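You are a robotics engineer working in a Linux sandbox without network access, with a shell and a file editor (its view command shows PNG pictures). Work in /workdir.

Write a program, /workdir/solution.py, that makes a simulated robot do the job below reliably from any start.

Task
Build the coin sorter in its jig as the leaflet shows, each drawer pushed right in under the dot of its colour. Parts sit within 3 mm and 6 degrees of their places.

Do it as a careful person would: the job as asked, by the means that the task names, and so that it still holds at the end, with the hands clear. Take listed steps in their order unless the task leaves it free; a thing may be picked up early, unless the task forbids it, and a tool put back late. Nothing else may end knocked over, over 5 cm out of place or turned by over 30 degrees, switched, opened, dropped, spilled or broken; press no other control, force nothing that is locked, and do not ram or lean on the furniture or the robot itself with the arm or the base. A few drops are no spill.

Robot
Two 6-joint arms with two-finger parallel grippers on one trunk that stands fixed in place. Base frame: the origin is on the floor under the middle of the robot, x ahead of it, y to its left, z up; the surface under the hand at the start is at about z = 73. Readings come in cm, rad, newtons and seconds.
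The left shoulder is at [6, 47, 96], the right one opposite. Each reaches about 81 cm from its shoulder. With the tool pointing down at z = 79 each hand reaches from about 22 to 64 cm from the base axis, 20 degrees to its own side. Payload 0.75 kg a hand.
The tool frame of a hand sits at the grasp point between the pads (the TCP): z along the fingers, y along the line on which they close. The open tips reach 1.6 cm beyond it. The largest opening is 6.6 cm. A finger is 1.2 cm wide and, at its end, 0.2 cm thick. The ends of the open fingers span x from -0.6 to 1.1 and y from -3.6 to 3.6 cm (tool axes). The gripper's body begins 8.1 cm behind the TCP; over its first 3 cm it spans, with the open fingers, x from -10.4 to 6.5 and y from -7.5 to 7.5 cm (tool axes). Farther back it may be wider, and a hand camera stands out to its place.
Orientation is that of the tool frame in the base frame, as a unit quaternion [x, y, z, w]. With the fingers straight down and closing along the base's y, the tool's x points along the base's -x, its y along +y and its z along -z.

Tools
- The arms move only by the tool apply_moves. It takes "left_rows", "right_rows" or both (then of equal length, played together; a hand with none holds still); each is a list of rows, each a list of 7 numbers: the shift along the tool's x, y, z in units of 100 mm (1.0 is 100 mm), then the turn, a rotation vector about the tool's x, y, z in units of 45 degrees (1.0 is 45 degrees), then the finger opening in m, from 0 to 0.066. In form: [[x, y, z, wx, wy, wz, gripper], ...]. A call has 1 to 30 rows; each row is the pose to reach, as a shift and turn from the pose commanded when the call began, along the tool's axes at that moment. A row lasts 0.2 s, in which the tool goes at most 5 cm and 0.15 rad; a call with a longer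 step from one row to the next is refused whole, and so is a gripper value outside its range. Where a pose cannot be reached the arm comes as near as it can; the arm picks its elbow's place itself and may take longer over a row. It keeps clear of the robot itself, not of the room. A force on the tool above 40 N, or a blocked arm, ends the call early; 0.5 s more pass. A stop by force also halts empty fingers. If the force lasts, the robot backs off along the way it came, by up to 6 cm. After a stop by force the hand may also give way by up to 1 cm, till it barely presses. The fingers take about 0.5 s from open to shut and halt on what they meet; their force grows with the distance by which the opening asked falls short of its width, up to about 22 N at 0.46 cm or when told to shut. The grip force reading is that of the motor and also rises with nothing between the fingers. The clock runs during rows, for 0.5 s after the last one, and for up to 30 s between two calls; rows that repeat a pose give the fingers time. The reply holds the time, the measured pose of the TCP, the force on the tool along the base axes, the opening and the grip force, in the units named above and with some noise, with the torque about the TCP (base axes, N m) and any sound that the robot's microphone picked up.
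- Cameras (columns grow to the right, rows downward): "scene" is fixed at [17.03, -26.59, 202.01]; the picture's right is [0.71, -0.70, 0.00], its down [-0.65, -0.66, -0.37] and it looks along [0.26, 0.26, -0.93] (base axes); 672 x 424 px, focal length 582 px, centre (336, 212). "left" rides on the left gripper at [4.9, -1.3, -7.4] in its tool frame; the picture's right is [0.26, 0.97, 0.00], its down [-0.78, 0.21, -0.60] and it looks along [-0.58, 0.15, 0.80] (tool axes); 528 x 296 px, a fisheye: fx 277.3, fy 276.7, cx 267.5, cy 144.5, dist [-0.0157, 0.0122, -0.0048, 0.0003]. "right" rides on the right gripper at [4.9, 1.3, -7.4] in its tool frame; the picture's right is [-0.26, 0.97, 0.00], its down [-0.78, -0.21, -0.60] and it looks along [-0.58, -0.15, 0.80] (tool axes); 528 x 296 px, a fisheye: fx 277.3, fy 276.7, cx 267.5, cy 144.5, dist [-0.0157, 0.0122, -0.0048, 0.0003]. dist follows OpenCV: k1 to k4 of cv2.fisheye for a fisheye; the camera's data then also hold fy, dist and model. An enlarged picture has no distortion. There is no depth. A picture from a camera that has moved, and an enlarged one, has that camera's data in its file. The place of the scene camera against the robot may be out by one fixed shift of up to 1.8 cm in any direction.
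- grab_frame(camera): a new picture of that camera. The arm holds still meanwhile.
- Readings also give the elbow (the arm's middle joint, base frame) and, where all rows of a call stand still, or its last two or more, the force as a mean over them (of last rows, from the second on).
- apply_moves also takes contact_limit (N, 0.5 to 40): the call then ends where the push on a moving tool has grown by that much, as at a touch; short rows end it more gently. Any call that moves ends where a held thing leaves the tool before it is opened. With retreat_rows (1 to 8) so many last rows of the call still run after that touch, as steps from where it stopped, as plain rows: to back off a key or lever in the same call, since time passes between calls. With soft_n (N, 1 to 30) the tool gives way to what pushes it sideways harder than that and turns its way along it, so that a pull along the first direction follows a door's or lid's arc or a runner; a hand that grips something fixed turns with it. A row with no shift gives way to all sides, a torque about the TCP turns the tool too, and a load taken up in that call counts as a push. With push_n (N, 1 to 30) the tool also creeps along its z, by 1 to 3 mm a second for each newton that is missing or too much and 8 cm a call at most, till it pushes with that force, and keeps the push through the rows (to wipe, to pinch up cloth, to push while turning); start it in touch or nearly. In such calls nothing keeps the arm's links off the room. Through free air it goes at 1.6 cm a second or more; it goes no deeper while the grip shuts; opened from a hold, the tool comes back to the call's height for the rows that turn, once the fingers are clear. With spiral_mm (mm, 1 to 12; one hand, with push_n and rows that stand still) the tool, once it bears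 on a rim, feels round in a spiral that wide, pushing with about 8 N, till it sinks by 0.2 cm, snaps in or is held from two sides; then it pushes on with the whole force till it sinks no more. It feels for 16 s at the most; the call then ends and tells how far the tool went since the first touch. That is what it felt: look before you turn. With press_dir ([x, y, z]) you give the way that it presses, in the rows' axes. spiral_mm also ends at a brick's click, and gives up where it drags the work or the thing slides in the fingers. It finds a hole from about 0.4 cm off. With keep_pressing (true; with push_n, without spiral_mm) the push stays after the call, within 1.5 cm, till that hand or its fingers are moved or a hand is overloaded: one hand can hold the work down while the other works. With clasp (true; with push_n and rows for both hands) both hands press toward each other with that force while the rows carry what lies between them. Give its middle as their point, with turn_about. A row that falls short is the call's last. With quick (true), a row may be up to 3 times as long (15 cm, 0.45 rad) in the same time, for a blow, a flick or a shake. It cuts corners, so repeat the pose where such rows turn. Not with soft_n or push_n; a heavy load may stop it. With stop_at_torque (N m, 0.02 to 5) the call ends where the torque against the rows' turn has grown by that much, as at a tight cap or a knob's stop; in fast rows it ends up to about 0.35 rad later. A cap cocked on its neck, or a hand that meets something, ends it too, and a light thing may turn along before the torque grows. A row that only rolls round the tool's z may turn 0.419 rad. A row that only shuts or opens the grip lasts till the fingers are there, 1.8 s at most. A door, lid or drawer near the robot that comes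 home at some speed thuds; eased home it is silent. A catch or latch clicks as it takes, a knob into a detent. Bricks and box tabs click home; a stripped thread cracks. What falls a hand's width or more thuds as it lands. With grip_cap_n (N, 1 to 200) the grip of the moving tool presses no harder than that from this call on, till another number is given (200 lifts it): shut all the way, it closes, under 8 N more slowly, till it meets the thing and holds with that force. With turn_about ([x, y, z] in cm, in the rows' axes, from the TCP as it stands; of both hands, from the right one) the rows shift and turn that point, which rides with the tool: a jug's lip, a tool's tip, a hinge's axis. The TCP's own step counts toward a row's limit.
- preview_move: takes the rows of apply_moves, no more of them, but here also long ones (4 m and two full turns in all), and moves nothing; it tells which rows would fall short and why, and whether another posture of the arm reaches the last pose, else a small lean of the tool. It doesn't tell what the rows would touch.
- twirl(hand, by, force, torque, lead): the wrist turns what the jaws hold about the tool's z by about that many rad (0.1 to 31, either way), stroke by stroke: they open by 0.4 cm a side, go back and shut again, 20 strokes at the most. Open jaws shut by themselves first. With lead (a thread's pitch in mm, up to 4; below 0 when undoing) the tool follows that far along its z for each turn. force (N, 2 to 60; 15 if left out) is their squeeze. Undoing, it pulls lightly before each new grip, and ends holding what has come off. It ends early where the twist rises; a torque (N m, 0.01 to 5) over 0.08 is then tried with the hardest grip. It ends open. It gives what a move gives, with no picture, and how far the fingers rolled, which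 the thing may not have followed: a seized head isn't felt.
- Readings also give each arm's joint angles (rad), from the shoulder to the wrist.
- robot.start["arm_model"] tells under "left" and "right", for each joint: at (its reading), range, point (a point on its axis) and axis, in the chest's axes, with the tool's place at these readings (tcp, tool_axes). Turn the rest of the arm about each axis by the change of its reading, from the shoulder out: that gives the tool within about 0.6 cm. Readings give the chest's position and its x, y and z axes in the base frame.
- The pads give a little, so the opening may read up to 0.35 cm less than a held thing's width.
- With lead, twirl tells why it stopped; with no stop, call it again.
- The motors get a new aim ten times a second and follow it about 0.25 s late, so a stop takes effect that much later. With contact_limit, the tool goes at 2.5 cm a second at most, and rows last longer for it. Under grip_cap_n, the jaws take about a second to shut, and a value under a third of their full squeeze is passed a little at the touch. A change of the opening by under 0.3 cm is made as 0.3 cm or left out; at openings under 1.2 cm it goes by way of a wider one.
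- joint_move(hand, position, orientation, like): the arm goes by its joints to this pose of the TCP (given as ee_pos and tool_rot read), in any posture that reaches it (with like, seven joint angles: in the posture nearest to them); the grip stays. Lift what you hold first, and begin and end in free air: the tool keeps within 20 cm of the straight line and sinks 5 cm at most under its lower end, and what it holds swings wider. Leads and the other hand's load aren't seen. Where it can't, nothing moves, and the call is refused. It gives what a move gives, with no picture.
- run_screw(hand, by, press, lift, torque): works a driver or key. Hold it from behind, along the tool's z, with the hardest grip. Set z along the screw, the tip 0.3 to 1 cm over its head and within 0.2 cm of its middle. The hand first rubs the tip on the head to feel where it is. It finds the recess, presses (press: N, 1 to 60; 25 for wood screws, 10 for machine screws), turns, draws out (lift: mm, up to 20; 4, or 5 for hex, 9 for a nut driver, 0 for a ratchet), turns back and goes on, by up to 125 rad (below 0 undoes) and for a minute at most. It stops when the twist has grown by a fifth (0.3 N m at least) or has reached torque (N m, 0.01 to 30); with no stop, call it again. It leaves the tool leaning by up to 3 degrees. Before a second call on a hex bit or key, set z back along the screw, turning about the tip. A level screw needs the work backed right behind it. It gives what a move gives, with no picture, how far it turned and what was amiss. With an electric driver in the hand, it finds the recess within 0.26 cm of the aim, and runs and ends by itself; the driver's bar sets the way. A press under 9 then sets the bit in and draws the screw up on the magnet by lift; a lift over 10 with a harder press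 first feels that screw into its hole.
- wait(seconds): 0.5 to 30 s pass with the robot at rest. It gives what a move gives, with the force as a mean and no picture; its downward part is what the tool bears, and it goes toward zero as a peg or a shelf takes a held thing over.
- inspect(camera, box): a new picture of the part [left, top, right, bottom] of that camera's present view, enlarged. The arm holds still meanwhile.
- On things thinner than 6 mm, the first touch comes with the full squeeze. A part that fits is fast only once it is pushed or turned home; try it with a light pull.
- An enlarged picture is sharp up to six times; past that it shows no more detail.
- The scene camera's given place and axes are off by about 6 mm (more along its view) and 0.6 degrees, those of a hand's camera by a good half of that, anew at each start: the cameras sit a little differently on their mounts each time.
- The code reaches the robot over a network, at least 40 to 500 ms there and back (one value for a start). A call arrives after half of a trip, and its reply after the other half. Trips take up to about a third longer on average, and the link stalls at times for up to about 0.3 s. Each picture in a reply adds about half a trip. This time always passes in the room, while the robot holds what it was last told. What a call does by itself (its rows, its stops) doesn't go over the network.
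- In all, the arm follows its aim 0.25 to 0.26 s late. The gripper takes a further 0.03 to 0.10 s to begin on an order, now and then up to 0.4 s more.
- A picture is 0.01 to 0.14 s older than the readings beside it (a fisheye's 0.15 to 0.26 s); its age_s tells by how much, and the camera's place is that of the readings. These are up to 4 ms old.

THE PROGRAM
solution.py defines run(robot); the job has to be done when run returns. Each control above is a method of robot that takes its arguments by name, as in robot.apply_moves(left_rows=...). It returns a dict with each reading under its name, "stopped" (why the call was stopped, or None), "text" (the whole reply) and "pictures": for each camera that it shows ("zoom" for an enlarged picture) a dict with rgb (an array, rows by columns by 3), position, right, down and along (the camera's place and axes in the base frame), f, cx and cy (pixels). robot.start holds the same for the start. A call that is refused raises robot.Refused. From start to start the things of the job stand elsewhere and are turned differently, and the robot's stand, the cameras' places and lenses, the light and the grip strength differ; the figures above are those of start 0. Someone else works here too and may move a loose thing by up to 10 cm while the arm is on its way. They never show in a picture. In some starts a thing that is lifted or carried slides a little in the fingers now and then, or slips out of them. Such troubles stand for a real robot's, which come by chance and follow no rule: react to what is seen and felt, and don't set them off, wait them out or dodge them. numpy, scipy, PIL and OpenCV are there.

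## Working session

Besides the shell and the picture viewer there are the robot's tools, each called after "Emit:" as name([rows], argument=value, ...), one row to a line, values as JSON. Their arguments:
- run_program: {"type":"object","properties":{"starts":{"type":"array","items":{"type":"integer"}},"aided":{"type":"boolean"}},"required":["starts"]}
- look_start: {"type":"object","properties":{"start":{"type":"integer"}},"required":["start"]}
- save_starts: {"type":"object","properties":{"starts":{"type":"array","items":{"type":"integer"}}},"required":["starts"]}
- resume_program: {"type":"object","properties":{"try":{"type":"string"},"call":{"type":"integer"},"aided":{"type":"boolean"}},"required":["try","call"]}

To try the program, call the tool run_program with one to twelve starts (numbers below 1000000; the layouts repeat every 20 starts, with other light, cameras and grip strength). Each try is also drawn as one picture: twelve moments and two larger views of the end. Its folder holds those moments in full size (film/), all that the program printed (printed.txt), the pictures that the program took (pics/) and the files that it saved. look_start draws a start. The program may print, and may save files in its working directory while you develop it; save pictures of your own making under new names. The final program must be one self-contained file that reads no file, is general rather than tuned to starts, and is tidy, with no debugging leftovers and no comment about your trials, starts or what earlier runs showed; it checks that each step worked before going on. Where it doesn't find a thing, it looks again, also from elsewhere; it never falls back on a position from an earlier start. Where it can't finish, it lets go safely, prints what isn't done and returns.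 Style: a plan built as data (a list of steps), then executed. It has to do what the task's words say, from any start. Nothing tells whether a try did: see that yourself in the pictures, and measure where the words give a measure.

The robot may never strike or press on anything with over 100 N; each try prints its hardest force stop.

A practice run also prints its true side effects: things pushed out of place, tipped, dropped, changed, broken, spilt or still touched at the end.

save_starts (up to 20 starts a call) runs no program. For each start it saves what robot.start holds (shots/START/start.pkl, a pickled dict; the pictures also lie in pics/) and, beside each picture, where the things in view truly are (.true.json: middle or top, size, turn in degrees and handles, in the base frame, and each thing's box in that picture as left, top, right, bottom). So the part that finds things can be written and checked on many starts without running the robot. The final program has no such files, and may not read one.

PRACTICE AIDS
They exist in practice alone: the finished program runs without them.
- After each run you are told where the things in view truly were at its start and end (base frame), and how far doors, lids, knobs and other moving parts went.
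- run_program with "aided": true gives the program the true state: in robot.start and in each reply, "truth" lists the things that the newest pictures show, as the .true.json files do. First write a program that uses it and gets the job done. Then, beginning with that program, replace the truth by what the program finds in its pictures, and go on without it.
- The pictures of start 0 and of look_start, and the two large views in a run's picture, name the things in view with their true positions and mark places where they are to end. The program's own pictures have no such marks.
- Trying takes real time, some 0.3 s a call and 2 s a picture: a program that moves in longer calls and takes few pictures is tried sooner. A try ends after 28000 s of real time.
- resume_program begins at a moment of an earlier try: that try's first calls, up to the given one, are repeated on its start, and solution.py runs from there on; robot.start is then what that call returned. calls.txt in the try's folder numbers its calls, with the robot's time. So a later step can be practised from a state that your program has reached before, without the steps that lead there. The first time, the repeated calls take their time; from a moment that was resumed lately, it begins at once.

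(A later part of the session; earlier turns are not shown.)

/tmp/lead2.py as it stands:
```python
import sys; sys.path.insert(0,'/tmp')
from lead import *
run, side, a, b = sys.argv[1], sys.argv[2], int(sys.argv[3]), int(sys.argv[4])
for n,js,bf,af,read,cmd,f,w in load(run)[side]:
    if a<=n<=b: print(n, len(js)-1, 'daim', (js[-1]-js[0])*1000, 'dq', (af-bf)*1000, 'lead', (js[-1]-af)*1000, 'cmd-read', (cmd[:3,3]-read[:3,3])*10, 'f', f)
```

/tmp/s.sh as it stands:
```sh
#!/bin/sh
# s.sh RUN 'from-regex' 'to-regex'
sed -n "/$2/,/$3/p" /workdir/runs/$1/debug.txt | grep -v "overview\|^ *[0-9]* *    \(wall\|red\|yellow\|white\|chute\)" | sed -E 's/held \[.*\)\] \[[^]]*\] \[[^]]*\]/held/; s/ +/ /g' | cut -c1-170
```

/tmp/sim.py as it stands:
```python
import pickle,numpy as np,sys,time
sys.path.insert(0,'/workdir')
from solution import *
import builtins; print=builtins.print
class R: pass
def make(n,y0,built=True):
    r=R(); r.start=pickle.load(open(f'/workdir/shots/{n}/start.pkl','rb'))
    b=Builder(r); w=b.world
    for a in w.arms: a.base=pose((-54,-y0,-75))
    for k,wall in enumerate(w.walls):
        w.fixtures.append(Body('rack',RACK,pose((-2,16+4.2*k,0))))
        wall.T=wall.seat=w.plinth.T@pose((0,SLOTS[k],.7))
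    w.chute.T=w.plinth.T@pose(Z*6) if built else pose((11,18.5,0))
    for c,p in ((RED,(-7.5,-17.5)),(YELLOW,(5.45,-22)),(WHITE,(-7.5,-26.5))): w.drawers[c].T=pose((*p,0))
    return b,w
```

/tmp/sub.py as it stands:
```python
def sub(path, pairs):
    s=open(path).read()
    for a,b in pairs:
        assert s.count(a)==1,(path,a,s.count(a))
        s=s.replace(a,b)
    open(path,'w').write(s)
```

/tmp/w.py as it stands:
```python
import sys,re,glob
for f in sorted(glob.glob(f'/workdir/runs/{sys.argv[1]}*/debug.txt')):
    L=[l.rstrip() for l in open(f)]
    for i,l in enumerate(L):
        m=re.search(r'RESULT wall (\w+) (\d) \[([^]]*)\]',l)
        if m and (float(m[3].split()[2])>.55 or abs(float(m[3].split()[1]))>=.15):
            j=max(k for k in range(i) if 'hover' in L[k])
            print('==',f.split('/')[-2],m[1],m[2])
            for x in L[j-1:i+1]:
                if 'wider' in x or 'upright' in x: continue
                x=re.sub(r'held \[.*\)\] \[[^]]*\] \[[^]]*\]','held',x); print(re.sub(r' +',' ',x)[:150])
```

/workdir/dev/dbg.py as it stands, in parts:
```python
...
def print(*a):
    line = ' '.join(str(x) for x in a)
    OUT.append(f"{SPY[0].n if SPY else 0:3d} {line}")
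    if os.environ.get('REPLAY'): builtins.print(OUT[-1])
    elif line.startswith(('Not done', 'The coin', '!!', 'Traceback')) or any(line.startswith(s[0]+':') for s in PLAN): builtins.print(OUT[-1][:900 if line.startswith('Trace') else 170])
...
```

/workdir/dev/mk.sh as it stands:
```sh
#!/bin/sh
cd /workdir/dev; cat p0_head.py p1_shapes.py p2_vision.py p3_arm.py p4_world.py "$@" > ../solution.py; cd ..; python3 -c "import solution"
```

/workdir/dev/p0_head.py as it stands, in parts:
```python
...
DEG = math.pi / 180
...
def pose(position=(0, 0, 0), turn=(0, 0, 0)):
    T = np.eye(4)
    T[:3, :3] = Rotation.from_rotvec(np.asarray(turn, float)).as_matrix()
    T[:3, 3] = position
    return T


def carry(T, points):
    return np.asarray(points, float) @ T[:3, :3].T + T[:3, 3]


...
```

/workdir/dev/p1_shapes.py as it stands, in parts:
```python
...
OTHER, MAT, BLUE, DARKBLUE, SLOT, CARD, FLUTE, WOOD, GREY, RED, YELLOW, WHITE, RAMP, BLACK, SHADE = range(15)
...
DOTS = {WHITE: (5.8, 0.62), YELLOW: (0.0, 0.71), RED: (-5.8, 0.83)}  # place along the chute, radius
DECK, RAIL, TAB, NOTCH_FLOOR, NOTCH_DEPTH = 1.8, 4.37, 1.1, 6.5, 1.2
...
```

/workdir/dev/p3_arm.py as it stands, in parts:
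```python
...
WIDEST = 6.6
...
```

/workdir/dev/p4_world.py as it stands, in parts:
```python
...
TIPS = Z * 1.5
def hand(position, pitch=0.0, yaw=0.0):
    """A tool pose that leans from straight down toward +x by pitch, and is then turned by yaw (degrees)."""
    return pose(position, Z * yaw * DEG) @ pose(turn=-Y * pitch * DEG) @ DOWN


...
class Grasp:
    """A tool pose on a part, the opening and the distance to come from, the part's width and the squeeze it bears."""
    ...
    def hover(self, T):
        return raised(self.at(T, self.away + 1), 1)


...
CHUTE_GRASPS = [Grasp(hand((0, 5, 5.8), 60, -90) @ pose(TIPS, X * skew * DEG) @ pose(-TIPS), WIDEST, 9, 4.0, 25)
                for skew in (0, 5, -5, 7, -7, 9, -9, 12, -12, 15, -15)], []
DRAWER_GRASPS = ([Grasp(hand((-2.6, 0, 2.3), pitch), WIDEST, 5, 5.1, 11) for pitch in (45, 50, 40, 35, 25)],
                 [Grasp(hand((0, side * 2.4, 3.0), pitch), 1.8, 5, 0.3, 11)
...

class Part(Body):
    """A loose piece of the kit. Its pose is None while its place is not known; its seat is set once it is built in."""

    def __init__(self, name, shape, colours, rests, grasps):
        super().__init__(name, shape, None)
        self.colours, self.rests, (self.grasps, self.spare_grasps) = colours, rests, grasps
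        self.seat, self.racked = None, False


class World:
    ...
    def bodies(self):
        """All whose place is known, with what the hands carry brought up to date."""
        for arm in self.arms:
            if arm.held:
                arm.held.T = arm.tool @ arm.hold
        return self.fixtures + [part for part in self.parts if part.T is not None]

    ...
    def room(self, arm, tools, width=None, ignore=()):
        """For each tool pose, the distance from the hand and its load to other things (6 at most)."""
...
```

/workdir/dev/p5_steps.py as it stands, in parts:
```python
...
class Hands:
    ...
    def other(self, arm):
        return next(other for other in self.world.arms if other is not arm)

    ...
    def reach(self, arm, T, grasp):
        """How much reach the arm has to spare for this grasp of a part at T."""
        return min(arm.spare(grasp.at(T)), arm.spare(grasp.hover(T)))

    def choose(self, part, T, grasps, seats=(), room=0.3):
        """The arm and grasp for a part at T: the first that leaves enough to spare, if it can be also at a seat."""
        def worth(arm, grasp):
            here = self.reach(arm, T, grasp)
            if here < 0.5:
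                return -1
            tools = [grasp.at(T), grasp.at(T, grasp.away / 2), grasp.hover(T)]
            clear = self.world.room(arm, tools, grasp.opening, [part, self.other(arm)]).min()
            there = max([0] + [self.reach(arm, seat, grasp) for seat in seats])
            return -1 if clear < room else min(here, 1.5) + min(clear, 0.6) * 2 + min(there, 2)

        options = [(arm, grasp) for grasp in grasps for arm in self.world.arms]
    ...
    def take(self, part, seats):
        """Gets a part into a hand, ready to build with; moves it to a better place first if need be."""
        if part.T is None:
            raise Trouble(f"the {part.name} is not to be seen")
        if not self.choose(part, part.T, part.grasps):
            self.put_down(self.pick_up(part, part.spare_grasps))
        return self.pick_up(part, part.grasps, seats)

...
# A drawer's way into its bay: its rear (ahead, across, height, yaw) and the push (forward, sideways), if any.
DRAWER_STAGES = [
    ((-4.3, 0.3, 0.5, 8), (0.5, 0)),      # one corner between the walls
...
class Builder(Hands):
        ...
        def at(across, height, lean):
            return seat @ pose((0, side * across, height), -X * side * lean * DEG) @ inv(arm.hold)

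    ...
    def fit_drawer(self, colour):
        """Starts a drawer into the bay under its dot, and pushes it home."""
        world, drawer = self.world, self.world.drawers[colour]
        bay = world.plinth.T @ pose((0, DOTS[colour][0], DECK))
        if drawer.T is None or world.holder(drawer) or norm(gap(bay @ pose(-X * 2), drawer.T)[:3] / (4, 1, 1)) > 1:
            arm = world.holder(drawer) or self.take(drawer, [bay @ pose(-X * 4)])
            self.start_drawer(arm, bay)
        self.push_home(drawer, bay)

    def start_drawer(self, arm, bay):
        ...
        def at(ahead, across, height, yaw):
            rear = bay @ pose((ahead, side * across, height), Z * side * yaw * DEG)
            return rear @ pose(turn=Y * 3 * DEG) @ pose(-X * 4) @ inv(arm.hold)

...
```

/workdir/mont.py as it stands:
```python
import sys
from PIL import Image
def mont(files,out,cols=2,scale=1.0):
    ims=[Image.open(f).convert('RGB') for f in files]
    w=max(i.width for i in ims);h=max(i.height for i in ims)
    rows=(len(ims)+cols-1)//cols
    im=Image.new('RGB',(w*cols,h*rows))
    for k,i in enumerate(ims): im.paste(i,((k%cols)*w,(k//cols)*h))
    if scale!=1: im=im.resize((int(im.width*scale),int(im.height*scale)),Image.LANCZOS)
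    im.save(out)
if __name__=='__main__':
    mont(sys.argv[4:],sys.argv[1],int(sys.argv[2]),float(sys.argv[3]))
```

Emit:
run_program(starts=[25,26,27,28,29,75])

```text
start 25: the program ran to its end; ended at 959 s after 393 calls; force stops 0; side effects: none; picture: runs/023_start25/film.png
truly, at the start (base frame, cm): sorter wall middle [52.0, 11.0, 78.9], turned -90.0 degrees; sorter wall middle [52.0, 15.2, 78.9], turned -90.0 degrees; sorter wall middle [52.0, 19.4, 78.9], turned -90.0 degrees; sorter wall middle [52.0, 23.6, 78.9], turned -90.0 degrees; coin chute middle [65.0, 13.5, 79.8], turned -90.0 degrees; white coin drawer middle [45.8, -31.5, 76.8], turned -90.0 degrees; yellow coin drawer middle [58.8, -27.0, 76.8], turned -90.0 degrees; red coin drawer middle [45.8, -22.5, 76.8], turned -90.0 degrees; sorter plinth middle [53.0, -5.0, 76.5], turned -90.0 degrees; sorter board middle [54.0, -5.0, 74.7], turned -90.0 degrees
truly, at the end (base frame, cm): sorter wall middle [53.1, -13.7, 79.6], turned 90.0 degrees; sorter wall middle [53.1, -7.9, 79.6], turned 90.0 degrees; sorter wall middle [53.1, -2.1, 79.6], turned -90.0 degrees; sorter wall middle [53.1, 3.7, 79.6], turned -90.0 degrees; coin chute middle [53.1, -5.0, 85.8], turned -90.0 degrees; white coin drawer middle [52.7, 0.7, 78.6], turned -90.0 degrees; yellow coin drawer middle [52.7, -5.1, 78.6], turned -90.0 degrees; red coin drawer middle [52.7, -10.9, 78.6], turned -90.0 degrees
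229 !! DIP right 0.1 0.0
231 push in the yellow drawer: the fingers missed the yellow drawer
252 push in the yellow drawer: the right hand came down on something
270 push in the yellow drawer: the right hand came down on something
296 push in the yellow drawer: the fingers missed the yellow drawer
393 The coin sorter is built.

start 26: the program ran to its end; ended at 656 s after 289 calls; force stops 0; side effects: none; picture: runs/023_start26/film.png
truly, at the start (base frame, cm): sorter wall middle [52.0, 16.0, 78.9], turned -90.0 degrees; sorter wall middle [52.0, 20.2, 78.9], turned -90.0 degrees; sorter wall middle [52.0, 24.4, 78.9], turned -90.0 degrees; sorter wall middle [52.0, 28.6, 78.9], turned -90.0 degrees; coin chute middle [65.0, 18.5, 79.8], turned -90.0 degrees; white coin drawer middle [45.8, -26.5, 76.8], turned -90.0 degrees; yellow coin drawer middle [58.8, -22.0, 76.8], turned -90.0 degrees; red coin drawer middle [45.8, -17.5, 76.8], turned -90.0 degrees; sorter plinth middle [53.0, 0.0, 76.5], turned -90.0 degrees; sorter board middle [54.0, 0.0, 74.7], turned -90.0 degrees
truly, at the end (base frame, cm): sorter wall middle [53.1, -8.7, 79.6], turned 90.0 degrees; sorter wall middle [53.1, -3.0, 79.6], turned -90.0 degrees; sorter wall middle [53.1, 2.8, 79.6], turned -90.0 degrees; sorter wall middle [53.1, 8.7, 79.6], turned -91.0 degrees; coin chute middle [53.1, 0.0, 85.8], turned -90.0 degrees; white coin drawer middle [52.7, 5.7, 78.6], turned -90.0 degrees; yellow coin drawer middle [52.7, -0.2, 78.6], turned -90.0 degrees; red coin drawer middle [52.7, -5.9, 78.6], turned -90.0 degrees
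289 The coin sorter is built.

start 27: the program ran to its end; ended at 661 s after 301 calls; force stops 0; side effects: none; picture: runs/023_start27/film.png
truly, at the start (base frame, cm): sorter wall middle [52.0, 11.0, 78.9], turned -90.0 degrees; sorter wall middle [52.0, 15.2, 78.9], turned -90.0 degrees; sorter wall middle [52.0, 19.4, 78.9], turned -90.0 degrees; sorter wall middle [52.0, 23.6, 78.9], turned -90.0 degrees; coin chute middle [65.0, 13.5, 79.8], turned -90.0 degrees; white coin drawer middle [45.9, -31.5, 76.8], turned -90.0 degrees; yellow coin drawer middle [58.9, -27.0, 76.8], turned -90.0 degrees; red coin drawer middle [45.9, -22.5, 76.8], turned -90.0 degrees; sorter plinth middle [53.0, -5.0, 76.5], turned -90.0 degrees; sorter board middle [54.0, -5.0, 74.7], turned -90.0 degrees
truly, at the end (base frame, cm): sorter wall middle [53.1, -13.7, 79.6], turned 90.0 degrees; sorter wall middle [53.1, -7.9, 79.6], turned 90.0 degrees; sorter wall middle [53.1, -2.1, 79.6], turned -89.0 degrees; sorter wall middle [53.0, 3.7, 79.6], turned -90.0 degrees; coin chute middle [53.1, -5.0, 85.8], turned -90.0 degrees; white coin drawer middle [52.7, 0.8, 78.6], turned -90.0 degrees; yellow coin drawer middle [52.7, -5.0, 78.6], turned -90.0 degrees; red coin drawer middle [52.7, -10.8, 78.6], turned -89.0 degrees
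301 The coin sorter is built.

start 28: the program ran to its end; ended at 590 s after 278 calls; force stops 0; side effects: none; picture: runs/023_start28/film.png
truly, at the start (base frame, cm): sorter wall middle [52.0, 16.0, 78.9], turned -90.0 degrees; sorter wall middle [52.0, 20.2, 78.9], turned -90.0 degrees; sorter wall middle [52.0, 24.4, 78.9], turned -90.0 degrees; sorter wall middle [52.0, 28.6, 78.9], turned -90.0 degrees; coin chute middle [65.0, 18.5, 79.8], turned -90.0 degrees; white coin drawer middle [45.9, -26.5, 76.8], turned -90.0 degrees; yellow coin drawer middle [58.9, -22.0, 76.8], turned -90.0 degrees; red coin drawer middle [45.9, -17.5, 76.8], turned -90.0 degrees; sorter plinth middle [53.0, 0.0, 76.5], turned -90.0 degrees; sorter board middle [54.0, 0.0, 74.7], turned -90.0 degrees
truly, at the end (base frame, cm): sorter wall middle [53.1, -8.7, 79.6], turned 90.0 degrees; sorter wall middle [53.1, -2.9, 79.6], turned -90.0 degrees; sorter wall middle [53.1, 2.9, 79.6], turned -89.0 degrees; sorter wall middle [53.1, 8.7, 79.6], turned -91.0 degrees; coin chute middle [53.1, 0.0, 85.8], turned -90.0 degrees; white coin drawer middle [52.7, 5.8, 78.6], turned -90.0 degrees; yellow coin drawer middle [52.7, -0.1, 78.6], turned -90.0 degrees; red coin drawer middle [52.7, -5.9, 78.6], turned -90.0 degrees
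278 The coin sorter is built.

start 29: the program ran to its end; ended at 699 s after 291 calls; force stops 0; side effects: none; picture: runs/023_start29/film.png
truly, at the start (base frame, cm): sorter wall middle [52.0, 16.0, 78.9], turned -90.0 degrees; sorter wall middle [52.0, 20.2, 78.9], turned -90.0 degrees; sorter wall middle [52.0, 24.4, 78.9], turned -90.0 degrees; sorter wall middle [52.0, 28.6, 78.9], turned -90.0 degrees; coin chute middle [65.0, 18.5, 79.8], turned -90.0 degrees; white coin drawer middle [45.8, -26.5, 76.8], turned -90.0 degrees; yellow coin drawer middle [58.8, -22.0, 76.8], turned -90.0 degrees; red coin drawer middle [45.8, -17.5, 76.8], turned -90.0 degrees; sorter plinth middle [53.0, 0.0, 76.5], turned -90.0 degrees; sorter board middle [54.0, 0.0, 74.7], turned -90.0 degrees
truly, at the end (base frame, cm): sorter wall middle [53.1, -8.6, 79.6], turned 90.0 degrees; sorter wall middle [53.1, -2.8, 79.6], turned -90.0 degrees; sorter wall middle [53.1, 3.0, 79.6], turned -90.0 degrees; sorter wall middle [53.1, 8.8, 79.6], turned -90.0 degrees; coin chute middle [53.1, 0.1, 85.8], turned -90.0 degrees; white coin drawer middle [52.7, 5.9, 78.6], turned -90.0 degrees; yellow coin drawer middle [52.7, 0.1, 78.6], turned -90.0 degrees; red coin drawer middle [52.7, -5.7, 78.6], turned -90.0 degrees
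291 The coin sorter is built.

start 75: the program ran to its end; ended at 776 s after 339 calls; force stops 0; side effects: none; picture: runs/023_start75/film.png
truly, at the start (base frame, cm): sorter wall middle [52.0, 6.0, 78.9], turned -90.0 degrees; sorter wall middle [52.0, 10.2, 78.9], turned -90.0 degrees; sorter wall middle [52.0, 14.4, 78.9], turned -90.0 degrees; sorter wall middle [52.0, 18.6, 78.9], turned -90.0 degrees; coin chute middle [65.0, 8.5, 79.8], turned -90.0 degrees; white coin drawer middle [45.9, -36.5, 76.8], turned -90.0 degrees; yellow coin drawer middle [58.9, -32.0, 76.8], turned -90.0 degrees; red coin drawer middle [45.9, -27.5, 76.8], turned -90.0 degrees; sorter plinth middle [53.0, -10.0, 76.5], turned -90.0 degrees; sorter board middle [54.0, -10.0, 74.7], turned -90.0 degrees
truly, at the end (base frame, cm): sorter wall middle [53.1, -18.7, 79.6], turned 90.0 degrees; sorter wall middle [53.1, -12.9, 79.6], turned 90.0 degrees; sorter wall middle [53.1, -7.1, 79.6], turned 90.0 degrees; sorter wall middle [53.0, -1.3, 79.6], turned -90.0 degrees; coin chute middle [53.1, -10.0, 85.8], turned -90.0 degrees; white coin drawer middle [52.7, -4.3, 78.6], turned -90.0 degrees; yellow coin drawer middle [52.7, -10.1, 78.6], turned -90.0 degrees; red coin drawer middle [52.7, -15.9, 78.6], turned -90.0 degrees
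339 The coin sorter is built.
```

```bash
cd /workdir; /tmp/s.sh 023_start25 "STEP push in the yellow" "STEP push in the white" | cut -c1-330; grep -h inmost runs/023_*/debug.txt; python3 /tmp/w.py 023; grep -h "stage -2.6\|stage -1.4" runs/023_*/debug.txt | cut -c1-100
```

```text
222 STEP push in the yellow drawer
225 take yellow drawer right 2 351 points, 84% 266 points, 88% [0.01 0. 0.08] [0.06 0.01 0.15] [v50]
229 !! DIP right 0.1 0.0
229 grip 0.0 [ 0.07 -0.01 0.23] [ 0.14 0.06 -0.16]
231 push in the yellow drawer: the fingers missed the yellow drawer
246 SURVEY [('yellow drawer', '[ 5.31 -15.15 -0.01] [ -0.07 0.05 -11.8 ]'), ('white drawer', '[ -7.49 -26.51 0.02] [ 0.13 -0.63 -0.11]')] [v51] [v52] [v53] [v54]
249 take yellow drawer right 10 263 points, 91% 441 points, 100% [-0.04 0.03 -0.07] [ 0.19 -0.09 -0.01] [v55]
252 push in the yellow drawer: the right hand came down on something
265 SURVEY [('yellow drawer', '[ 5.58 -14.88 -0.03] [ 0.04 -0.08 -14.17]'), ('white drawer', '[ -7.48 -26.51 0.03] [ 0.16 -0.75 -0.03]')] [v56] [v57] [v58] [v59]
268 take yellow drawer right 10 267 points, 91% 416 points, 100% [-0.03 0. -0.04] [ 0.21 -0.09 -0.02] [v60]
270 push in the yellow drawer: the right hand came down on something
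283 SURVEY [('yellow drawer', '[ 5.98 -14.58 -0.05] [ 0.08 -0.17 -16.33]'), ('white drawer', '[ -7.48 -26.51 0.03] [ 0.17 -0.83 -0.05]')] [v61] [v62] [v63] [v64]
286 take yellow drawer right 10 270 points, 88% 391 points, 99% [-0.02 0.02 -0.05] [ 0.22 -0.09 0. ] [v65]
294 grip 1.64 [-0.17 -0.1 -0.12] [0.08 0.07 0.08]
296 push in the yellow drawer: the fingers missed the yellow drawer
309 SURVEY [('yellow drawer', '[ 5.37 -17.29 -0.01] [ -0.08 0.06 -38.41]'), ('white drawer', '[ -7.48 -26.51 0.04] [ 0.22 -0.85 -0.06]')] [v66] [v67] [v68] [v69]
312 take yellow drawer right 5 471 points, 72% 422 points, 98% [-0.05 -0.12 -0.07] [-0.12 -0.27 0.04] [v70]
316 grip 0.22 [ 0.05 -0.12 0.32] [0.26 0.21 0.04]
318 held 231 points, 82% slid [ 0. -0.11 0.03] [ 0.33 -0.14 -0.01] at [ 5.28 -17.37 2.45] [ -0. -0.1 -38.39] [v71]
326 take yellow drawer right 0 518 points, 74% 204 points, 90% [ 0.07 -0.01 0.03] [-0.12 0.02 0.05] [v72]
331 grip 4.96 [-0.16 0.25 0.04] [ 0.1 -0.17 0.14]
334 held 214 points, 85% slid [0.1 0.17 0.06] [-0.14 -0.42 -1. ] at [-12.22 -0.37 3.66] [-0.7 2.1 6.9] [v73]
334 inmost 10.093639108706704 [1.14]
336 hover [-5.24 0.29 0.52] [-0.28 2.96 8.17] [-4.6 -6.3 3.7]
337 stage -4.3 [-4.34 0.43 0.41] [-0. 3.34 7.91] [-4.8 -6.9 2.6]
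338 stage -4.25 [-4.21 -0.37 0.01] [-0.98 3.54 7.88] [ 1.4 5. -4.2]
339 stage -3.45 [-3.36 -0.25 0.27] [-0.17 3.38 5.63] [-4.9 -5.8 2.9]
340 stage -2.9 [-2.82 -0.01 0.19] [0.16 3.48 1.83] [-4.3 -7.8 2.7]
341 stage -2.6 [-2.61 0.05 0.02] [0.02 3.49 0.06] [-2.8 -8.4 3.4]
342 stage -1.4 [-1.21 -0.05 0.11] [-0.03 2.61 -0.07] [-4.5 -6.7 3.2]
343 stage 0 [ 0.13 -0.14 0.07] [ 0.05 2.72 -0.15] [-5.6 -7.5 2.2]
344 held 207 points, 83% slid [-0.01 -0. 0.07] [ 0.19 -0.24 0.18] at [-4.87 -0.15 2.06] [ 0.26 2.51 -0. ] [v74]
350 front 495 points, 80% 158 points, 77% [-3.82 -0.12 0.01] [0.01 0.01 0.1 ] [v75]
355 push [-3.75 0.05 0.73] [-6.9 -6.3 3.5]
356 push [-3.72 0.16 0.77] [-5.9 -2.2 -0.2]
359 front 514 points, 91% 90 points, 68% [ 0.37 -0.15 0. ] [ 0. 0. -0.57] [v76]
359 STEP push in the white drawer
199 inmost 14.6250857720227 [1.13]
334 inmost 10.093639108706704 [1.14]
369 inmost 5.270125956777022 [1.08]
186 inmost 10.849569687205971 [1.24]
221 inmost 5.344662450881621 [1.17]
258 inmost 1.0432266025020382 [0.86]
196 inmost 14.973062858840365 [1.28]
235 inmost 9.677943381508065 [1.21]
272 inmost 5.6604232359184365 [1.]
184 inmost 10.823511598633395 [1.06]
218 inmost 5.217776596607415 [1.23]
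252 inmost 0.7255752653638936 [1.13]
185 inmost 10.42347766742811 [1.16]
221 inmost 4.652765160800705 [1.19]
261 inmost 0.43957714876111886 [1.11]
241 inmost 18.51481297110584 [1.16]
275 inmost 13.319853859247807 [1.22]
311 inmost 9.476206306736195 [1.12]
== 023_start75 left 0
170 held 55 points, 74% slid [ 0.17 0.03 -0.12] [-0.03 0.18 -0.38] at [-0.64 8.38 2.71] [-15.95 0.08 -0.37] [v36]
174 hover [-0.01 -0.35 1.64] [-16.1 -0.15 0.2 ] [-1.6 2.2 -4.1]
175 touch [-0.01 -0.28 1.06] [-15.68 -0.14 0.18] [-2.4 3.5 12. ]
176 swept [-0.03 0.1 0.99] [-16.46 0.22 0.43] [ 4.2 -10.5 0.8]
177 swept [0.11 0.3 0.99] [-16.3 -0.03 0.39] [-1. -2.1 10.4]
179 down [0.18 0.01 1.02] [ 0.23 -0.39 -0.28] [-5.3 10.1 13.2]
180 held 34 points, 64% slid [ 0.14 0.06 -0.15] [ 0.5 1.12 -0.29] at [-0.73 8.82 1.49] [ 0.71 0.92 -0.54] [v37]
180 RESULT wall left 0 [0.27 0.12 0.79] [ 0.71 0.92 -0.54]
205       stage -2.6 [-2.79 -0.03 -0.03] [-0.12  3.16 -0.03] [-3.5 -5.6  2.2]
206       stage -1.4 [-1.22  0.05  0.27] [-0.31  2.88  0.28] [-4.8 -5.5  3.4]
341       stage -2.6 [-2.61  0.05  0.02] [0.02 3.49 0.06] [-2.8 -8.4  3.4]
342       stage -1.4 [-1.21 -0.05  0.11] [-0.03  2.61 -0.07] [-4.5 -6.7  3.2]
375       stage -2.6 [-2.67  0.01  0.01] [-0.02  3.18  0.13] [-5.9 -9.8  2.9]
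376       stage -1.4 [-1.26 -0.08  0.14] [ 0.08  3.01 -0.31] [-6.  -9.3  2.6]
194       stage -2.6 [-2.59 -0.01  0.21] [0.12 2.65 0.41] [-3.7 -8.3  2.7]
195       stage -1.4 [-1.27 -0.08  0.11] [ 0.08  3.02 -0.32] [-5.4 -7.9  3.1]
231       stage -2.6 [-2.52  0.02  0.2 ] [0.3  3.03 0.19] [ -4.3 -11.9   1.5]
232       stage -1.4 [-1.27 -0.1   0.24] [ 0.25  2.93 -0.29] [ -7.2 -10.2   1.3]
265       stage -2.6 [-2.72  0.07 -0.01] [0.19 3.28 0.36] [ -6.1 -14.7   2.9]
266       stage -1.4 [-1.13 -0.1   0.16] [ 0.12  2.77 -0.27] [ -7.3 -15.7   3.6]
206       stage -2.6 [-2.75  0.02  0.17] [0.31 3.25 0.11] [-3.6 -6.6  2.5]
207       stage -1.4 [-1.27  0.11  0.07] [0.13 2.95 0.02] [-5.1 -6.2  3.3]
245       stage -2.6 [-2.63 -0.05 -0.03] [-0.23  3.12 -0.01] [-4.5 -8.2  2.5]
246       stage -1.4 [-1.3  -0.17  0.02] [-0.27  2.97 -0.17] [-4.2 -4.7  2.7]
280       stage -2.6 [-2.59  0.07  0.08] [0.06 2.96 0.21] [ -4.1 -10.9   3.1]
281       stage -1.4 [-1.34 -0.08  0.08] [ 0.23  3.02 -0.39] [-5.5 -9.   1.7]
190       stage -2.6 [-2.63  0.03  0.07] [-0.05  2.83 -0.02] [-3.  -8.1  3.4]
191       stage -1.4 [-1.29 -0.14  0.12] [ 0.05  3.05 -0.09] [-4.3 -5.7  3. ]
225       stage -2.6 [-2.77  0.08  0.12] [0.04 3.15 0.49] [-4.  -9.5  1.6]
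226       stage -1.4 [-1.27 -0.12  0.16] [ 0.09  2.78 -0.55] [-4.8 -9.2  3.1]
258       stage -2.6 [-2.74  0.28  0.2 ] [0.06 3.22 0.47] [ -5.2 -11.8   3.4]
259       stage -1.4 [-1.49  0.05  0.15] [ 0.21  2.76 -0.08] [ -5.6 -11.1   3.6]
193       stage -2.6 [-2.31  0.26  0.43] [ 0.72  3.12 -0.26] [-5.3 -9.2  2.2]
194       stage -2.6 [-2.65 -0.02  0.12] [-0.27  2.59  0.32] [2.9 1.6 0.8]
195       stage -1.4 [-1.36 -0.15  0.22] [-0.    3.06 -0.31] [-6.  -7.5  3.5]
231       stage -2.6 [-2.43  0.15  0.61] [ 0.43  2.98 -0.19] [ -6.6 -11.    1.8]
232       stage -2.6 [-2.56  0.1   0.13] [ 0.22  2.76 -0.26] [-1.  -4.5  2.8]
233       stage -1.4 [-1.41  0.09  0.12] [-0.24  2.78  0.31] [-4.5 -7.5  1.5]
271       stage -2.6 [-2.59  0.26  0.28] [0.32 3.37 0.46] [ -6.2 -15.5   3.2]
272       stage -1.4 [-1.23 -0.    0.15] [-0.02  2.83 -0.2 ] [ -7.6 -14.4   2.5]
248       stage -2.6 [-2.65  0.1   0.02] [-0.    3.17  0.5 ] [-3.8 -5.3  2.3]
249       stage -1.4 [-1.33  0.1   0.16] [ 0.16  3.16 -0.27] [-3.8 -4.7  2.2]
282       stage -2.6 [-2.73  0.1   0.07] [0.43 3.04 0.07] [-4.4 -7.1  2.6]
283       stage -1.4 [-1.18 -0.06  0.12] [-0.25  3.01  0.23] [-4.8 -5.1  2.1]
320       stage -2.6 [-2.56  0.03  0.35] [0.27 2.86 0.1 ] [-3.8 -8.2  2.6]
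321       stage -2.6 [-2.58  0.05  0.13] [0.12 3.01 0.15] [-2.9 -6.8  2.8]
322       stage -1.4 [-1.24 -0.23  0.23] [ 0.08  2.84 -0.46] [-4.4 -7.1  2.6]
```

```bash
cd /workdir; R=runs/023_start25; python3 mont.py /tmp/m.png 2 1.0 $R/v053.jpg $R/v055.jpg $R/v065.jpg $R/v070.jpg; python3 /tmp/lead2.py 023_start25 right 246 253; python3 /tmp/lead2.py 023_start25 right 286 296
```

```text
247 15 daim [ -169.6   601.3  -424.2   609.4    44.4 -1799.6] dq [ -170.    567.3  -414.5   607.2    42.  -1793.5] lead [-3.1  4.3 -6.8  1.4 -1.2 -8.3] cmd-read [ 2.4 -0.6 -0.2] f [-9.  -2.6  1.1]
248 6 daim [-0.  0. -0.  0.  0. -0.] dq [ 0.3  5.  -7.5 -1.2  4.4 -1. ] lead [-3.4 -0.7  0.7  2.6 -5.6 -7.3] cmd-read [ 1.7 -1.   0.4] f [-8.4 -3.  -0.8]
250 3 daim [ 10.8  36.2  19.8   6.3 -50.7 -14.3] dq [  5.1  30.1  18.   10.5 -56.6 -23.4] lead [ 2.3  5.4  2.4 -1.6  0.3  1.8] cmd-read [-2.   0.3 -3.8] f [2.  0.9 2.6]
251 2 daim [ 0.5  0.8 -1.3 -6.8  9.2 14. ] dq [ 1.1  4.3 -0.2 -5.3  8.5  8.6] lead [ 1.7  1.9  1.4 -3.1  0.9  7.1] cmd-read [-1.1  0.1 -1.6] f [-3.8 -3.   1.5]
252 6 daim [ 26.6 109.2 -53.1  19.  -80.   -1.4] dq [ 22.8  99.8 -48.3  24.4 -65.2  -0.7] lead [  5.5  11.3  -3.4  -8.5 -13.8   6.4] cmd-read [ 0.7  1.7 -5.4] f [-11.8  -6.6   8.9]
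287 3 daim [ 11.8  39.5   9.    0.5 -42.7   9.8] dq [  5.3  37.3  -1.6   5.5 -35.9  -3.9] lead [  4.    1.9  10.4  -3.1 -11.1   7.5] cmd-read [-2.   0.7 -4.1] f [ 1.2 -1.3  3.4]
288 2 daim [  2.9 -42.7  13.8  -8.4  -8.8  10.7] dq [  3.6  -0.4  14.8  -6.  -11.8  11.7] lead [  3.4 -40.4   9.4  -5.4  -8.2   6.6] cmd-read [ 2.9  2.1 19.8] f [10.8  4.3 -1.9]
289 5 daim [ 23.9 150.9 -67.6  15.9 -62.6  -1.8] dq [ 25.7  98.  -54.4   7.8 -60.2   6.9] lead [  1.6  12.4  -3.8   2.7 -10.6  -2.1] cmd-read [ 0.6  1.3 -5.5] f [-10.9  -7.2   7.4]
290 2 daim [ -7.3  15.1  -2.5   4.3  -2.7 -11.2] dq [  0.3  16.2  -6.3  17.2  -4.3 -16.7] lead [ -6.   11.3   0.  -10.2  -9.    3.5] cmd-read [ 2.  -4.9 -6.6] f [-10.4  -3.2   7.7]
291 2 daim [ -2.2 -39.7  14.6 -16.9   5.4  13.8] dq [  1.3  -1.2   0.6 -14.5  -0.2  12.3] lead [ -9.5 -27.3  14.  -12.6  -3.4   5. ] cmd-read [ 4.  -6.4 11. ] f [9.4 7.3 0.9]
292 2 daim [-3.9 -0.2  3.7  5.6  1.6 -6.7] dq [-10.9  -0.8  14.8  -0.2  -2.   -5.9] lead [ -2.5 -26.6   2.9  -6.8   0.2   4.2] cmd-read [ 4.3 -0.7 14.1] f [ 8.   4.  -1.5]
293 2 daim [ 11.9  26.5 -21.3   1.9   3.7   7. ] dq [  7.4   0.5 -11.4  -2.3   4.5  12.2] lead [ 2.1 -0.5 -7.  -2.7 -0.7 -1. ] cmd-read [1.8 1.7 2.4] f [-8.4 -4.   2.1]
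294 6 daim [ 0.  0. -0. -0.  0.  0.] dq [  0.7   2.1 -10.2  -0.8   6.4  -1.4] lead [ 1.3 -2.6  3.2 -1.8 -7.   0.4] cmd-read [0.5 0.5 0.7] f [-6.1 -2.   1.4]
295 6 daim [-0. -0. -0. -0.  0.  0.] dq [ 0.2 -0.3  0.3 -0.1 -0.   0.3] lead [ 1.1 -2.3  2.9 -1.8 -7.   0.2] cmd-read [0.6 0.4 0.6] f [-3.  -2.   0.5]
296 5 daim [ -29.1 -144.6   66.6   -9.8   64.5  -14.1] dq [ -24.4 -102.7   59.   -10.3   62.1  -12.6] lead [ -3.6 -44.1  10.5  -1.2  -4.5  -1.3] cmd-read [ 4.1 -0.8 21.6] f [10.5  5.2 -3. ]
```

View /tmp/m.png

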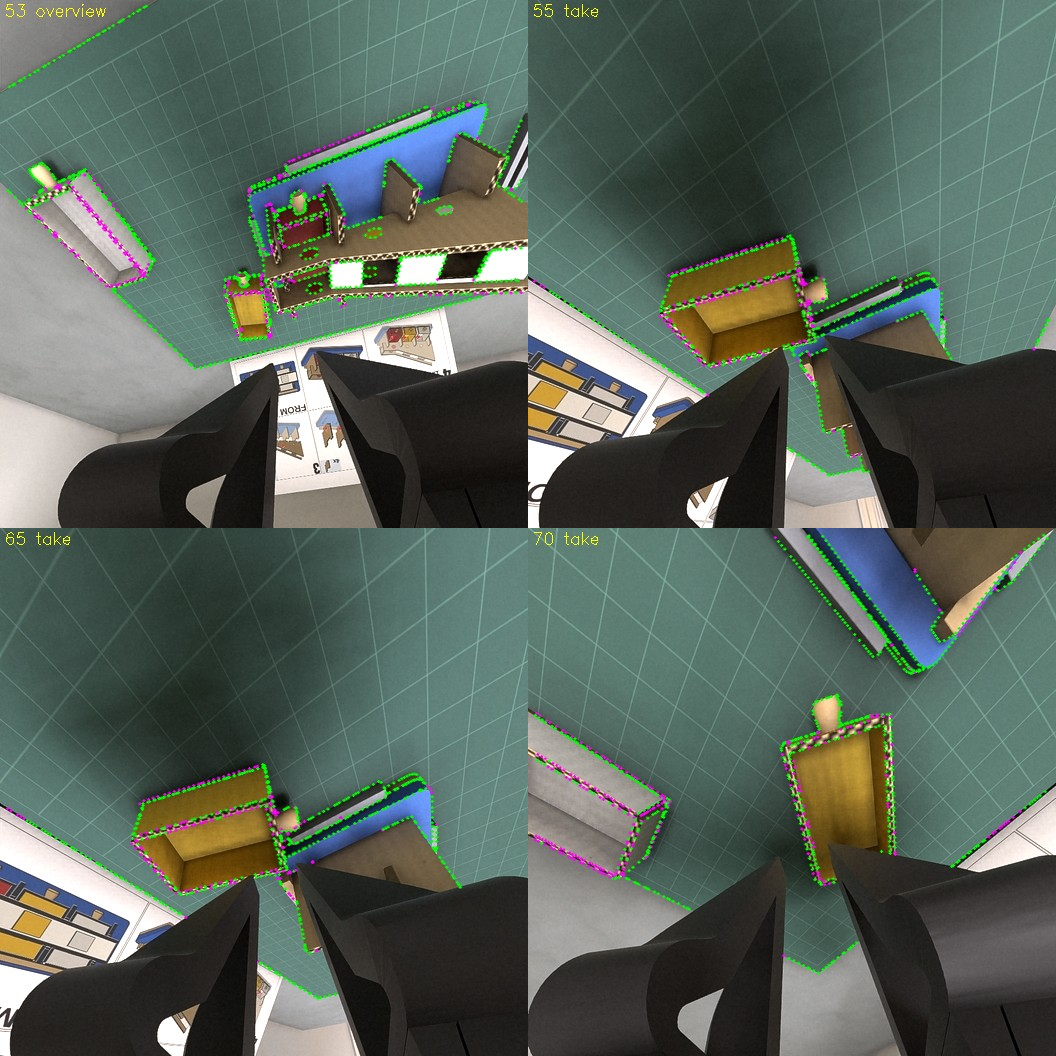

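```bash
cd /workdir; cat > /tmp/t.py <<'E'
import sys; sys.path.insert(0,'/tmp')
from sim import *
def fam(y,z,pitch,skews): return [Grasp(hand((0, y, z), pitch, -90) @ pose(TIPS, X * s * DEG) @ pose(-TIPS), WIDEST, 9 if y<6 else 5, 4.0, 25) for s in skews]
for n,y0 in ((8,0),(3,-5),(15,-10)):
    b,w=make(n,y0,False); c=w.chute; arm=w.arms[0]
    print('y0',y0)
    for y in (24,21,18.5,16,14,12,10,8.5):
        row=''
        for x in (4,6,8,9.5,11,12.5,14):
            T=pose((x,y,0))
            r=[next((s for s,g in zip(range(0,40,3),fam(yy,zz,p,[-k for k in range(0,40,3)])) if b.reach(arm,T,g)>.5),99) for yy,zz,p in ((5,5.8,60),(9.3,7,70))]
            r2=[next((s for s,g in zip(range(0,40,3),fam(yy,zz,p,[k for k in range(0,40,3)])) if b.reach(arm,T,g)>.5),99) for yy,zz,p in ((5,5.8,60),(9.3,7,70))]
            row+=' %2d/%2d'%(min(r[0],r2[0]),min(r[1],r2[1]))
        print('%4.1f'%y,row)
E
python3 /tmp/t.py
```

```text
y0 0
24.0   0/ 0  0/ 0  0/ 0  0/ 3  3/ 6  6/ 9 12/15
21.0   0/ 0  0/ 0  0/ 0  0/ 0  3/ 6  9/ 9 12/15
18.5   0/ 0  0/ 0  0/ 0  0/ 0  3/ 6  9/ 9 12/15
16.0   0/ 0  0/ 0  0/ 0  0/ 3  6/ 6  9/ 9 12/15
14.0   0/ 0  0/ 0  0/ 0  3/ 3  6/ 6  9/ 9 15/15
12.0   0/ 0  0/ 0  0/ 0  3/ 3  6/ 6 12/12 15/15
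10.0   0/ 0  0/ 0  0/ 0  3/ 3  9/ 6 12/12 18/15
 8.5   0/ 0  0/ 0  0/ 0  6/ 3  9/ 9 15/12 18/18
y0 -5
24.0   0/ 0  0/ 0  0/ 0  0/ 0  3/ 6  9/ 9 12/15
21.0   0/ 0  0/ 0  0/ 0  0/ 3  6/ 6  9/ 9 12/15
18.5   0/ 0  0/ 0  0/ 0  3/ 3  6/ 6  9/ 9 15/15
16.0   0/ 0  0/ 0  0/ 0  3/ 3  9/ 6 12/12 18/15
14.0   0/ 0  0/ 0  0/ 0  6/ 3  9/ 9 15/12 18/15
12.0   0/ 0  0/ 0  3/ 0  6/ 6 12/ 9 15/12 21/18
10.0   0/ 0  0/ 0  3/ 3  9/ 6 12/ 9 18/15 24/18
 8.5   0/ 0  0/ 0  6/ 3  9/ 6 15/12 21/15 24/21
y0 -10
24.0   0/ 0  0/ 0  0/ 0  3/ 3  6/ 6  9/ 9 15/15
21.0   0/ 0  0/ 0  0/ 0  3/ 3  9/ 6 12/12 18/15
18.5   0/ 0  0/ 0  0/ 0  6/ 3  9/ 9 15/12 18/18
16.0   0/ 0  0/ 0  3/ 0  9/ 6 12/ 9 18/15 21/18
14.0   0/ 0  0/ 0  6/ 3  9/ 6 15/12 18/15 24/21
12.0   0/ 0  3/ 0  9/ 3 12/ 9 18/12 21/18 27/21
10.0   0/ 0  6/ 0  9/ 6 15/ 9 21/15 27/21 33/24
 8.5   0/ 0  6/ 3 12/ 9 18/12 24/18 30/21 39/27
```

```bash
cd /workdir/dev; cat > /tmp/e.py <<'E'
import sys; sys.path.insert(0,'/tmp')
from sub import sub
s=open('p4_world.py').read()
a=s.index('DRAWER_GRASPS = ('); b=s.index('class Part(Body)')
s=s[:a]+'''DRAWER_GRASPS = ([Grasp(hand((-2.6, 0, 2.3), pitch), WIDEST, 5, 5.1, 11) for pitch in (45, 50, 55, 40, 35, 25)],
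                 [Grasp(hand(place, pitch, yaw + skew), 2.0 + abs(skew) / 20, 5, 0.3, 11)
                  for skew in (0, 12, -12, 24, -24)
                  for place, yaws, pitches in (((0, -2.4, 3), (0, 180), (35, 20, 50, 0)),
                                               ((0, 2.4, 3), (0, 180), (35, 20, 50, 0)),
                                               ((3.85, 0, 3.4), (90, -90), (20, 0)))
                  for yaw in yaws for pitch in pitches])


'''+s[b:]
open('p4_world.py','w').write(s)
sub('p5_steps.py',[
('''            clear = self.world.room(arm, tools, grasp.opening, [part, self.other(arm)]).min()
            there = max([0] + [self.reach(arm, seat, grasp) for seat in seats])
            return -1 if clear < room else min(here, 1.5) + min(clear, 0.6) * 2 + min(there, 2)
''','''            clear = self.world.room(arm, tools, grasp.opening, [arm.held, self.other(arm)]).min()
            there = max([0] + [self.reach(arm, seat, grasp) for seat in seats])
            return -1 if clear < room else min(here, 1.5) + min(clear, 0.6) * 3 + min(there, 2)
'''),
('self.take(drawer, [bay @ pose(-X * 4)])','self.take(drawer, [bay @ pose(-X * 4, Y * DRAWER_DIP)])'),
('pose(turn=Y * 3 * DEG) @ pose(-X * 4)','pose(turn=Y * DRAWER_DIP) @ pose(-X * 4)'),
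('''DRAWER_STAGES = [''','''DRAWER_DIP = 3 * DEG
DRAWER_STAGES = ['''),
])
E
python3 /tmp/e.py; ./mk.sh p5_steps.py dbg.py; cat > /tmp/t.py <<'E'
import sys; sys.path.insert(0,'/tmp')
from sim import *
b,w=make(8,0,False); arm=w.arms[0]; c=w.chute
for g in c.grasps: print('chute', w.room(arm,[g.at(c.T),g.at(c.T,4.5),g.hover(c.T)],g.opening,[w.arms[1]]))
b,w=make(8,0); arm=w.arms[1]; d=w.drawers[RED]; d.T=pose((-10,-20,0)); w.drawers[WHITE].T=None
for g in d.grasps: print('drawer', w.room(arm,[g.at(d.T),g.at(d.T,2.5),g.hover(d.T)],g.opening,[w.arms[0]]))
t=time.time()
print(np.array([w.room(arm,[g.at(d.T),g.at(d.T,2.5),g.hover(d.T)],g.opening,[w.arms[0]]).min() for g in d.spare_grasps]).reshape(5,-1), time.time()-t)
wall=w.walls[0]; wall.T=pose((-2,16,0))
for g in wall.grasps: print('wall', w.room(w.arms[0],[g.at(wall.T),g.at(wall.T,2.5),g.hover(wall.T)],g.opening,[w.arms[1]]))
E
python3 /tmp/t.py
```

```text
chute [1.27 1.3  2.9 ]
chute [0.32 1.22 2.64]
chute [1.29 1.29 2.73]
chute [-0.04  0.86  2.36]
chute [1.14 1.22 2.63]
chute [-0.42  0.48  1.98]
chute [0.88 1.12 2.52]
chute [-1.03 -0.13  1.37]
chute [0.47 0.96 2.36]
chute [-1.66 -0.76  0.74]
chute [0.18 0.78 2.2 ]
drawer [0.67 0.78 3.56]
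drawer [0.71 0.79 3.5 ]
drawer [0.77 0.79 3.45]
drawer [0.63 0.77 3.63]
drawer [0.61 0.78 3.7 ]
drawer [0.61 0.77 3.89]
[[0.87 0.89 0.2  0.9  0.85 0.86 0.16 0.85 0.87 0.89 0.16 0.9  0.03 0.06 0.04 0.85 0.85 0.85 0.5  0.85]
 [0.61 1.03 0.11 0.99 0.98 1.03 0.21 0.96 0.99 1.04 0.4  0.99 0.07 0.14 0.06 0.96 0.52 0.89 0.11 0.95]
 [0.96 1.04 0.36 0.98 0.59 1.04 0.05 0.97 0.59 1.04 0.06 0.98 0.95 1.04 0.4  0.97 1.02 0.97 0.31 0.59]
 [0.44 0.83 0.13 0.96 0.57 0.88 0.05 0.96 0.8  1.1  0.23 0.96 0.06 0.09 0.05 0.96 0.14 0.42 0.09 0.79]
 [0.57 0.89 0.2  0.97 0.44 0.82 0.07 0.98 0.44 0.82 0.07 0.97 0.8  1.05 0.17 0.98 0.72 0.51 0.17 0.18]] 3.8061485290527344
wall [0.95 0.95 2.54]
wall [ 0.95 -0.13 -1.9 ]
```

```bash
cd /workdir/dev; sed -i 's/for skew in (0, 5, -5, 7, -7, 9, -9, 12, -12, 15, -15)\]/for skew in (0, 5, -5, 7, -7, 9, -9, 12, -12, -13.5)]/' p4_world.py; ./mk.sh p5_steps.py dbg.py; cat > /tmp/t.py <<'E'
import sys; sys.path.insert(0,'/tmp')
from sim import *
rng=np.random.default_rng(0)
for n,y0 in ((8,0),(15,-10)):
  for col in (RED,YELLOW,WHITE):
    b,w=make(n,y0); d=w.drawers[col]; home=d.T
    for c in (RED,YELLOW,WHITE):
        if c==col: break
        w.drawers[c].T=w.plinth.T@pose((.37,DOTS[c][0],DECK))
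    others=cKDTree(np.vstack([carry(x.T,x.shape.cloud) for x in w.bodies()[1:] if x is not d]))
    res=[]; t=time.time()
    while len(res)<25:
        a=rng.uniform(0,2*np.pi); r=rng.uniform(3,10)
        d.T=pose(home[:3,3]+r*np.array([np.cos(a),np.sin(a),0]),Z*rng.uniform(-20,20)*DEG)
        if abs(d.T[0,3])>14 or abs(d.T[1,3])>30.5 or others.query(carry(d.T,d.shape.cloud))[0].min()<.4: continue
        ch=b.choose(d,d.T,d.grasps)
        if ch: res.append('p'); continue
        ch=b.choose(d,d.T,d.spare_grasps)
        if ch:
            arm,g=ch; res.append(f"{d.spare_grasps.index(g)}({w.room(arm,[g.at(d.T)],g.opening,[w.arms[0]])[0]:.1f})")
        else: res.append(f'NONE{d.T[:2,3]}')
    print(y0,d.name,' '.join(res),round(time.time()-t))
E
python3 /tmp/t.py
```

```text
0 red drawer 8(0.9) p p p p p 8(0.9) p p p p 3(0.7) p p p p p p p p p 0(0.9) p p p 26
0 yellow drawer p p p p p 0(0.9) p p p 16(0.9) 0(0.9) 20(0.6) p NONE[  8.76 -12.97] p 8(0.9) p p p p p p p p 0(0.6) 18
0 white drawer p p p p p p p p p p p p p p p p p p p p p p p p p 4
-10 red drawer p p p p p p p p p 0(0.6) p p p p 8(0.9) 16(0.9) p p p p p p p p p 23
-10 yellow drawer 5(0.9) p p p p p p p p p p p 0(0.9) p 0(0.9) p 0(0.9) 0(0.9) p p p p p 3(0.9) p 31
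-10 white drawer p p p p p p p p p p p p p p p p p p p p p p p p p 6
```

```bash
cd /workdir/dev; cat > /tmp/e.py <<'E'
s=open('p4_world.py').read()
a=s.index('                 [Grasp(hand(place, pitch, yaw + skew)'); b=s.index('class Part(Body)')
s=s[:a]+'''                 [Grasp(hand((*place, 3.3), pitch, yaw + skew), 2.0 + abs(skew) / 20, 5, 0.3, 11)
                  for skew in (0, 12, -12, 24, -24, 36, -36)
                  for place, yaws, pitches in (((0, -2.4), (0, 180), (35, 20, 48, 0)),
                                               ((0, 2.4), (0, 180), (35, 20, 48, 0)),
                                               ((3.85, 0), (90, -90), (20, 0)))
                  for yaw in yaws for pitch in pitches])


'''+s[b:]
open('p4_world.py','w').write(s)
E
python3 /tmp/e.py; ./mk.sh p5_steps.py dbg.py; cat > /tmp/t.py <<'E'
import sys; sys.path.insert(0,'/tmp')
from sim import *
for n,y0 in ((8,0),(15,-10)):
    b,w=make(n,y0); d=w.drawers[YELLOW]; w.drawers[RED].T=w.plinth.T@pose((.37,-5.8,DECK))
    for p in ((8.8,-13),(7,-14),(5.3,-14.3),(2,-14.5),(11,-15),(14,-19),(14,-24),(5.3,-15.15)):
      res=[]
      for yaw in (-15,0,15):
        d.T=pose((*p,0),Z*yaw*DEG)
        ch=b.choose(d,d.T,d.grasps)
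        if ch: res.append('p'); continue
        ch=b.choose(d,d.T,d.spare_grasps)
        if ch:
            arm,g=ch; res.append(f"{d.spare_grasps.index(g)}({w.room(arm,[g.at(d.T)],g.opening,[w.arms[0]])[0]:.1f})")
        else: res.append(f'NONE')
      print(y0,p,res)
E
python3 /tmp/t.py
```

```text
0 (8.8, -13) ['101(0.4)', '60(0.6)', '20(0.8)']
0 (7, -14) ['101(0.5)', '60(0.6)', '20(0.8)']
0 (5.3, -14.3) ['101(0.5)', '60(0.6)', '0(0.8)']
0 (2, -14.5) ['3(0.9)', '20(0.8)', '0(0.9)']
0 (11, -15) ['60(0.6)', '20(0.8)', '0(0.9)']
0 (14, -19) ['0(0.9)', 'p', 'p']
0 (14, -24) ['p', 'p', 'p']
0 (5.3, -15.15) ['60(0.6)', '20(0.8)', '0(0.9)']
-10 (8.8, -13) ['96(0.7)', '60(0.6)', '20(0.8)']
-10 (7, -14) ['56(1.0)', '60(0.6)', '20(0.8)']
-10 (5.3, -14.3) ['3(0.9)', '3(0.9)', '0(0.8)']
-10 (2, -14.5) ['3(0.9)', '3(0.9)', '0(0.9)']
-10 (11, -15) ['41(1.0)', '1(0.7)', '0(0.9)']
-10 (14, -19) ['p', 'p', 'p']
-10 (14, -24) ['p', 'p', 'p']
-10 (5.3, -15.15) ['3(0.9)', '3(0.9)', '0(0.9)']
```

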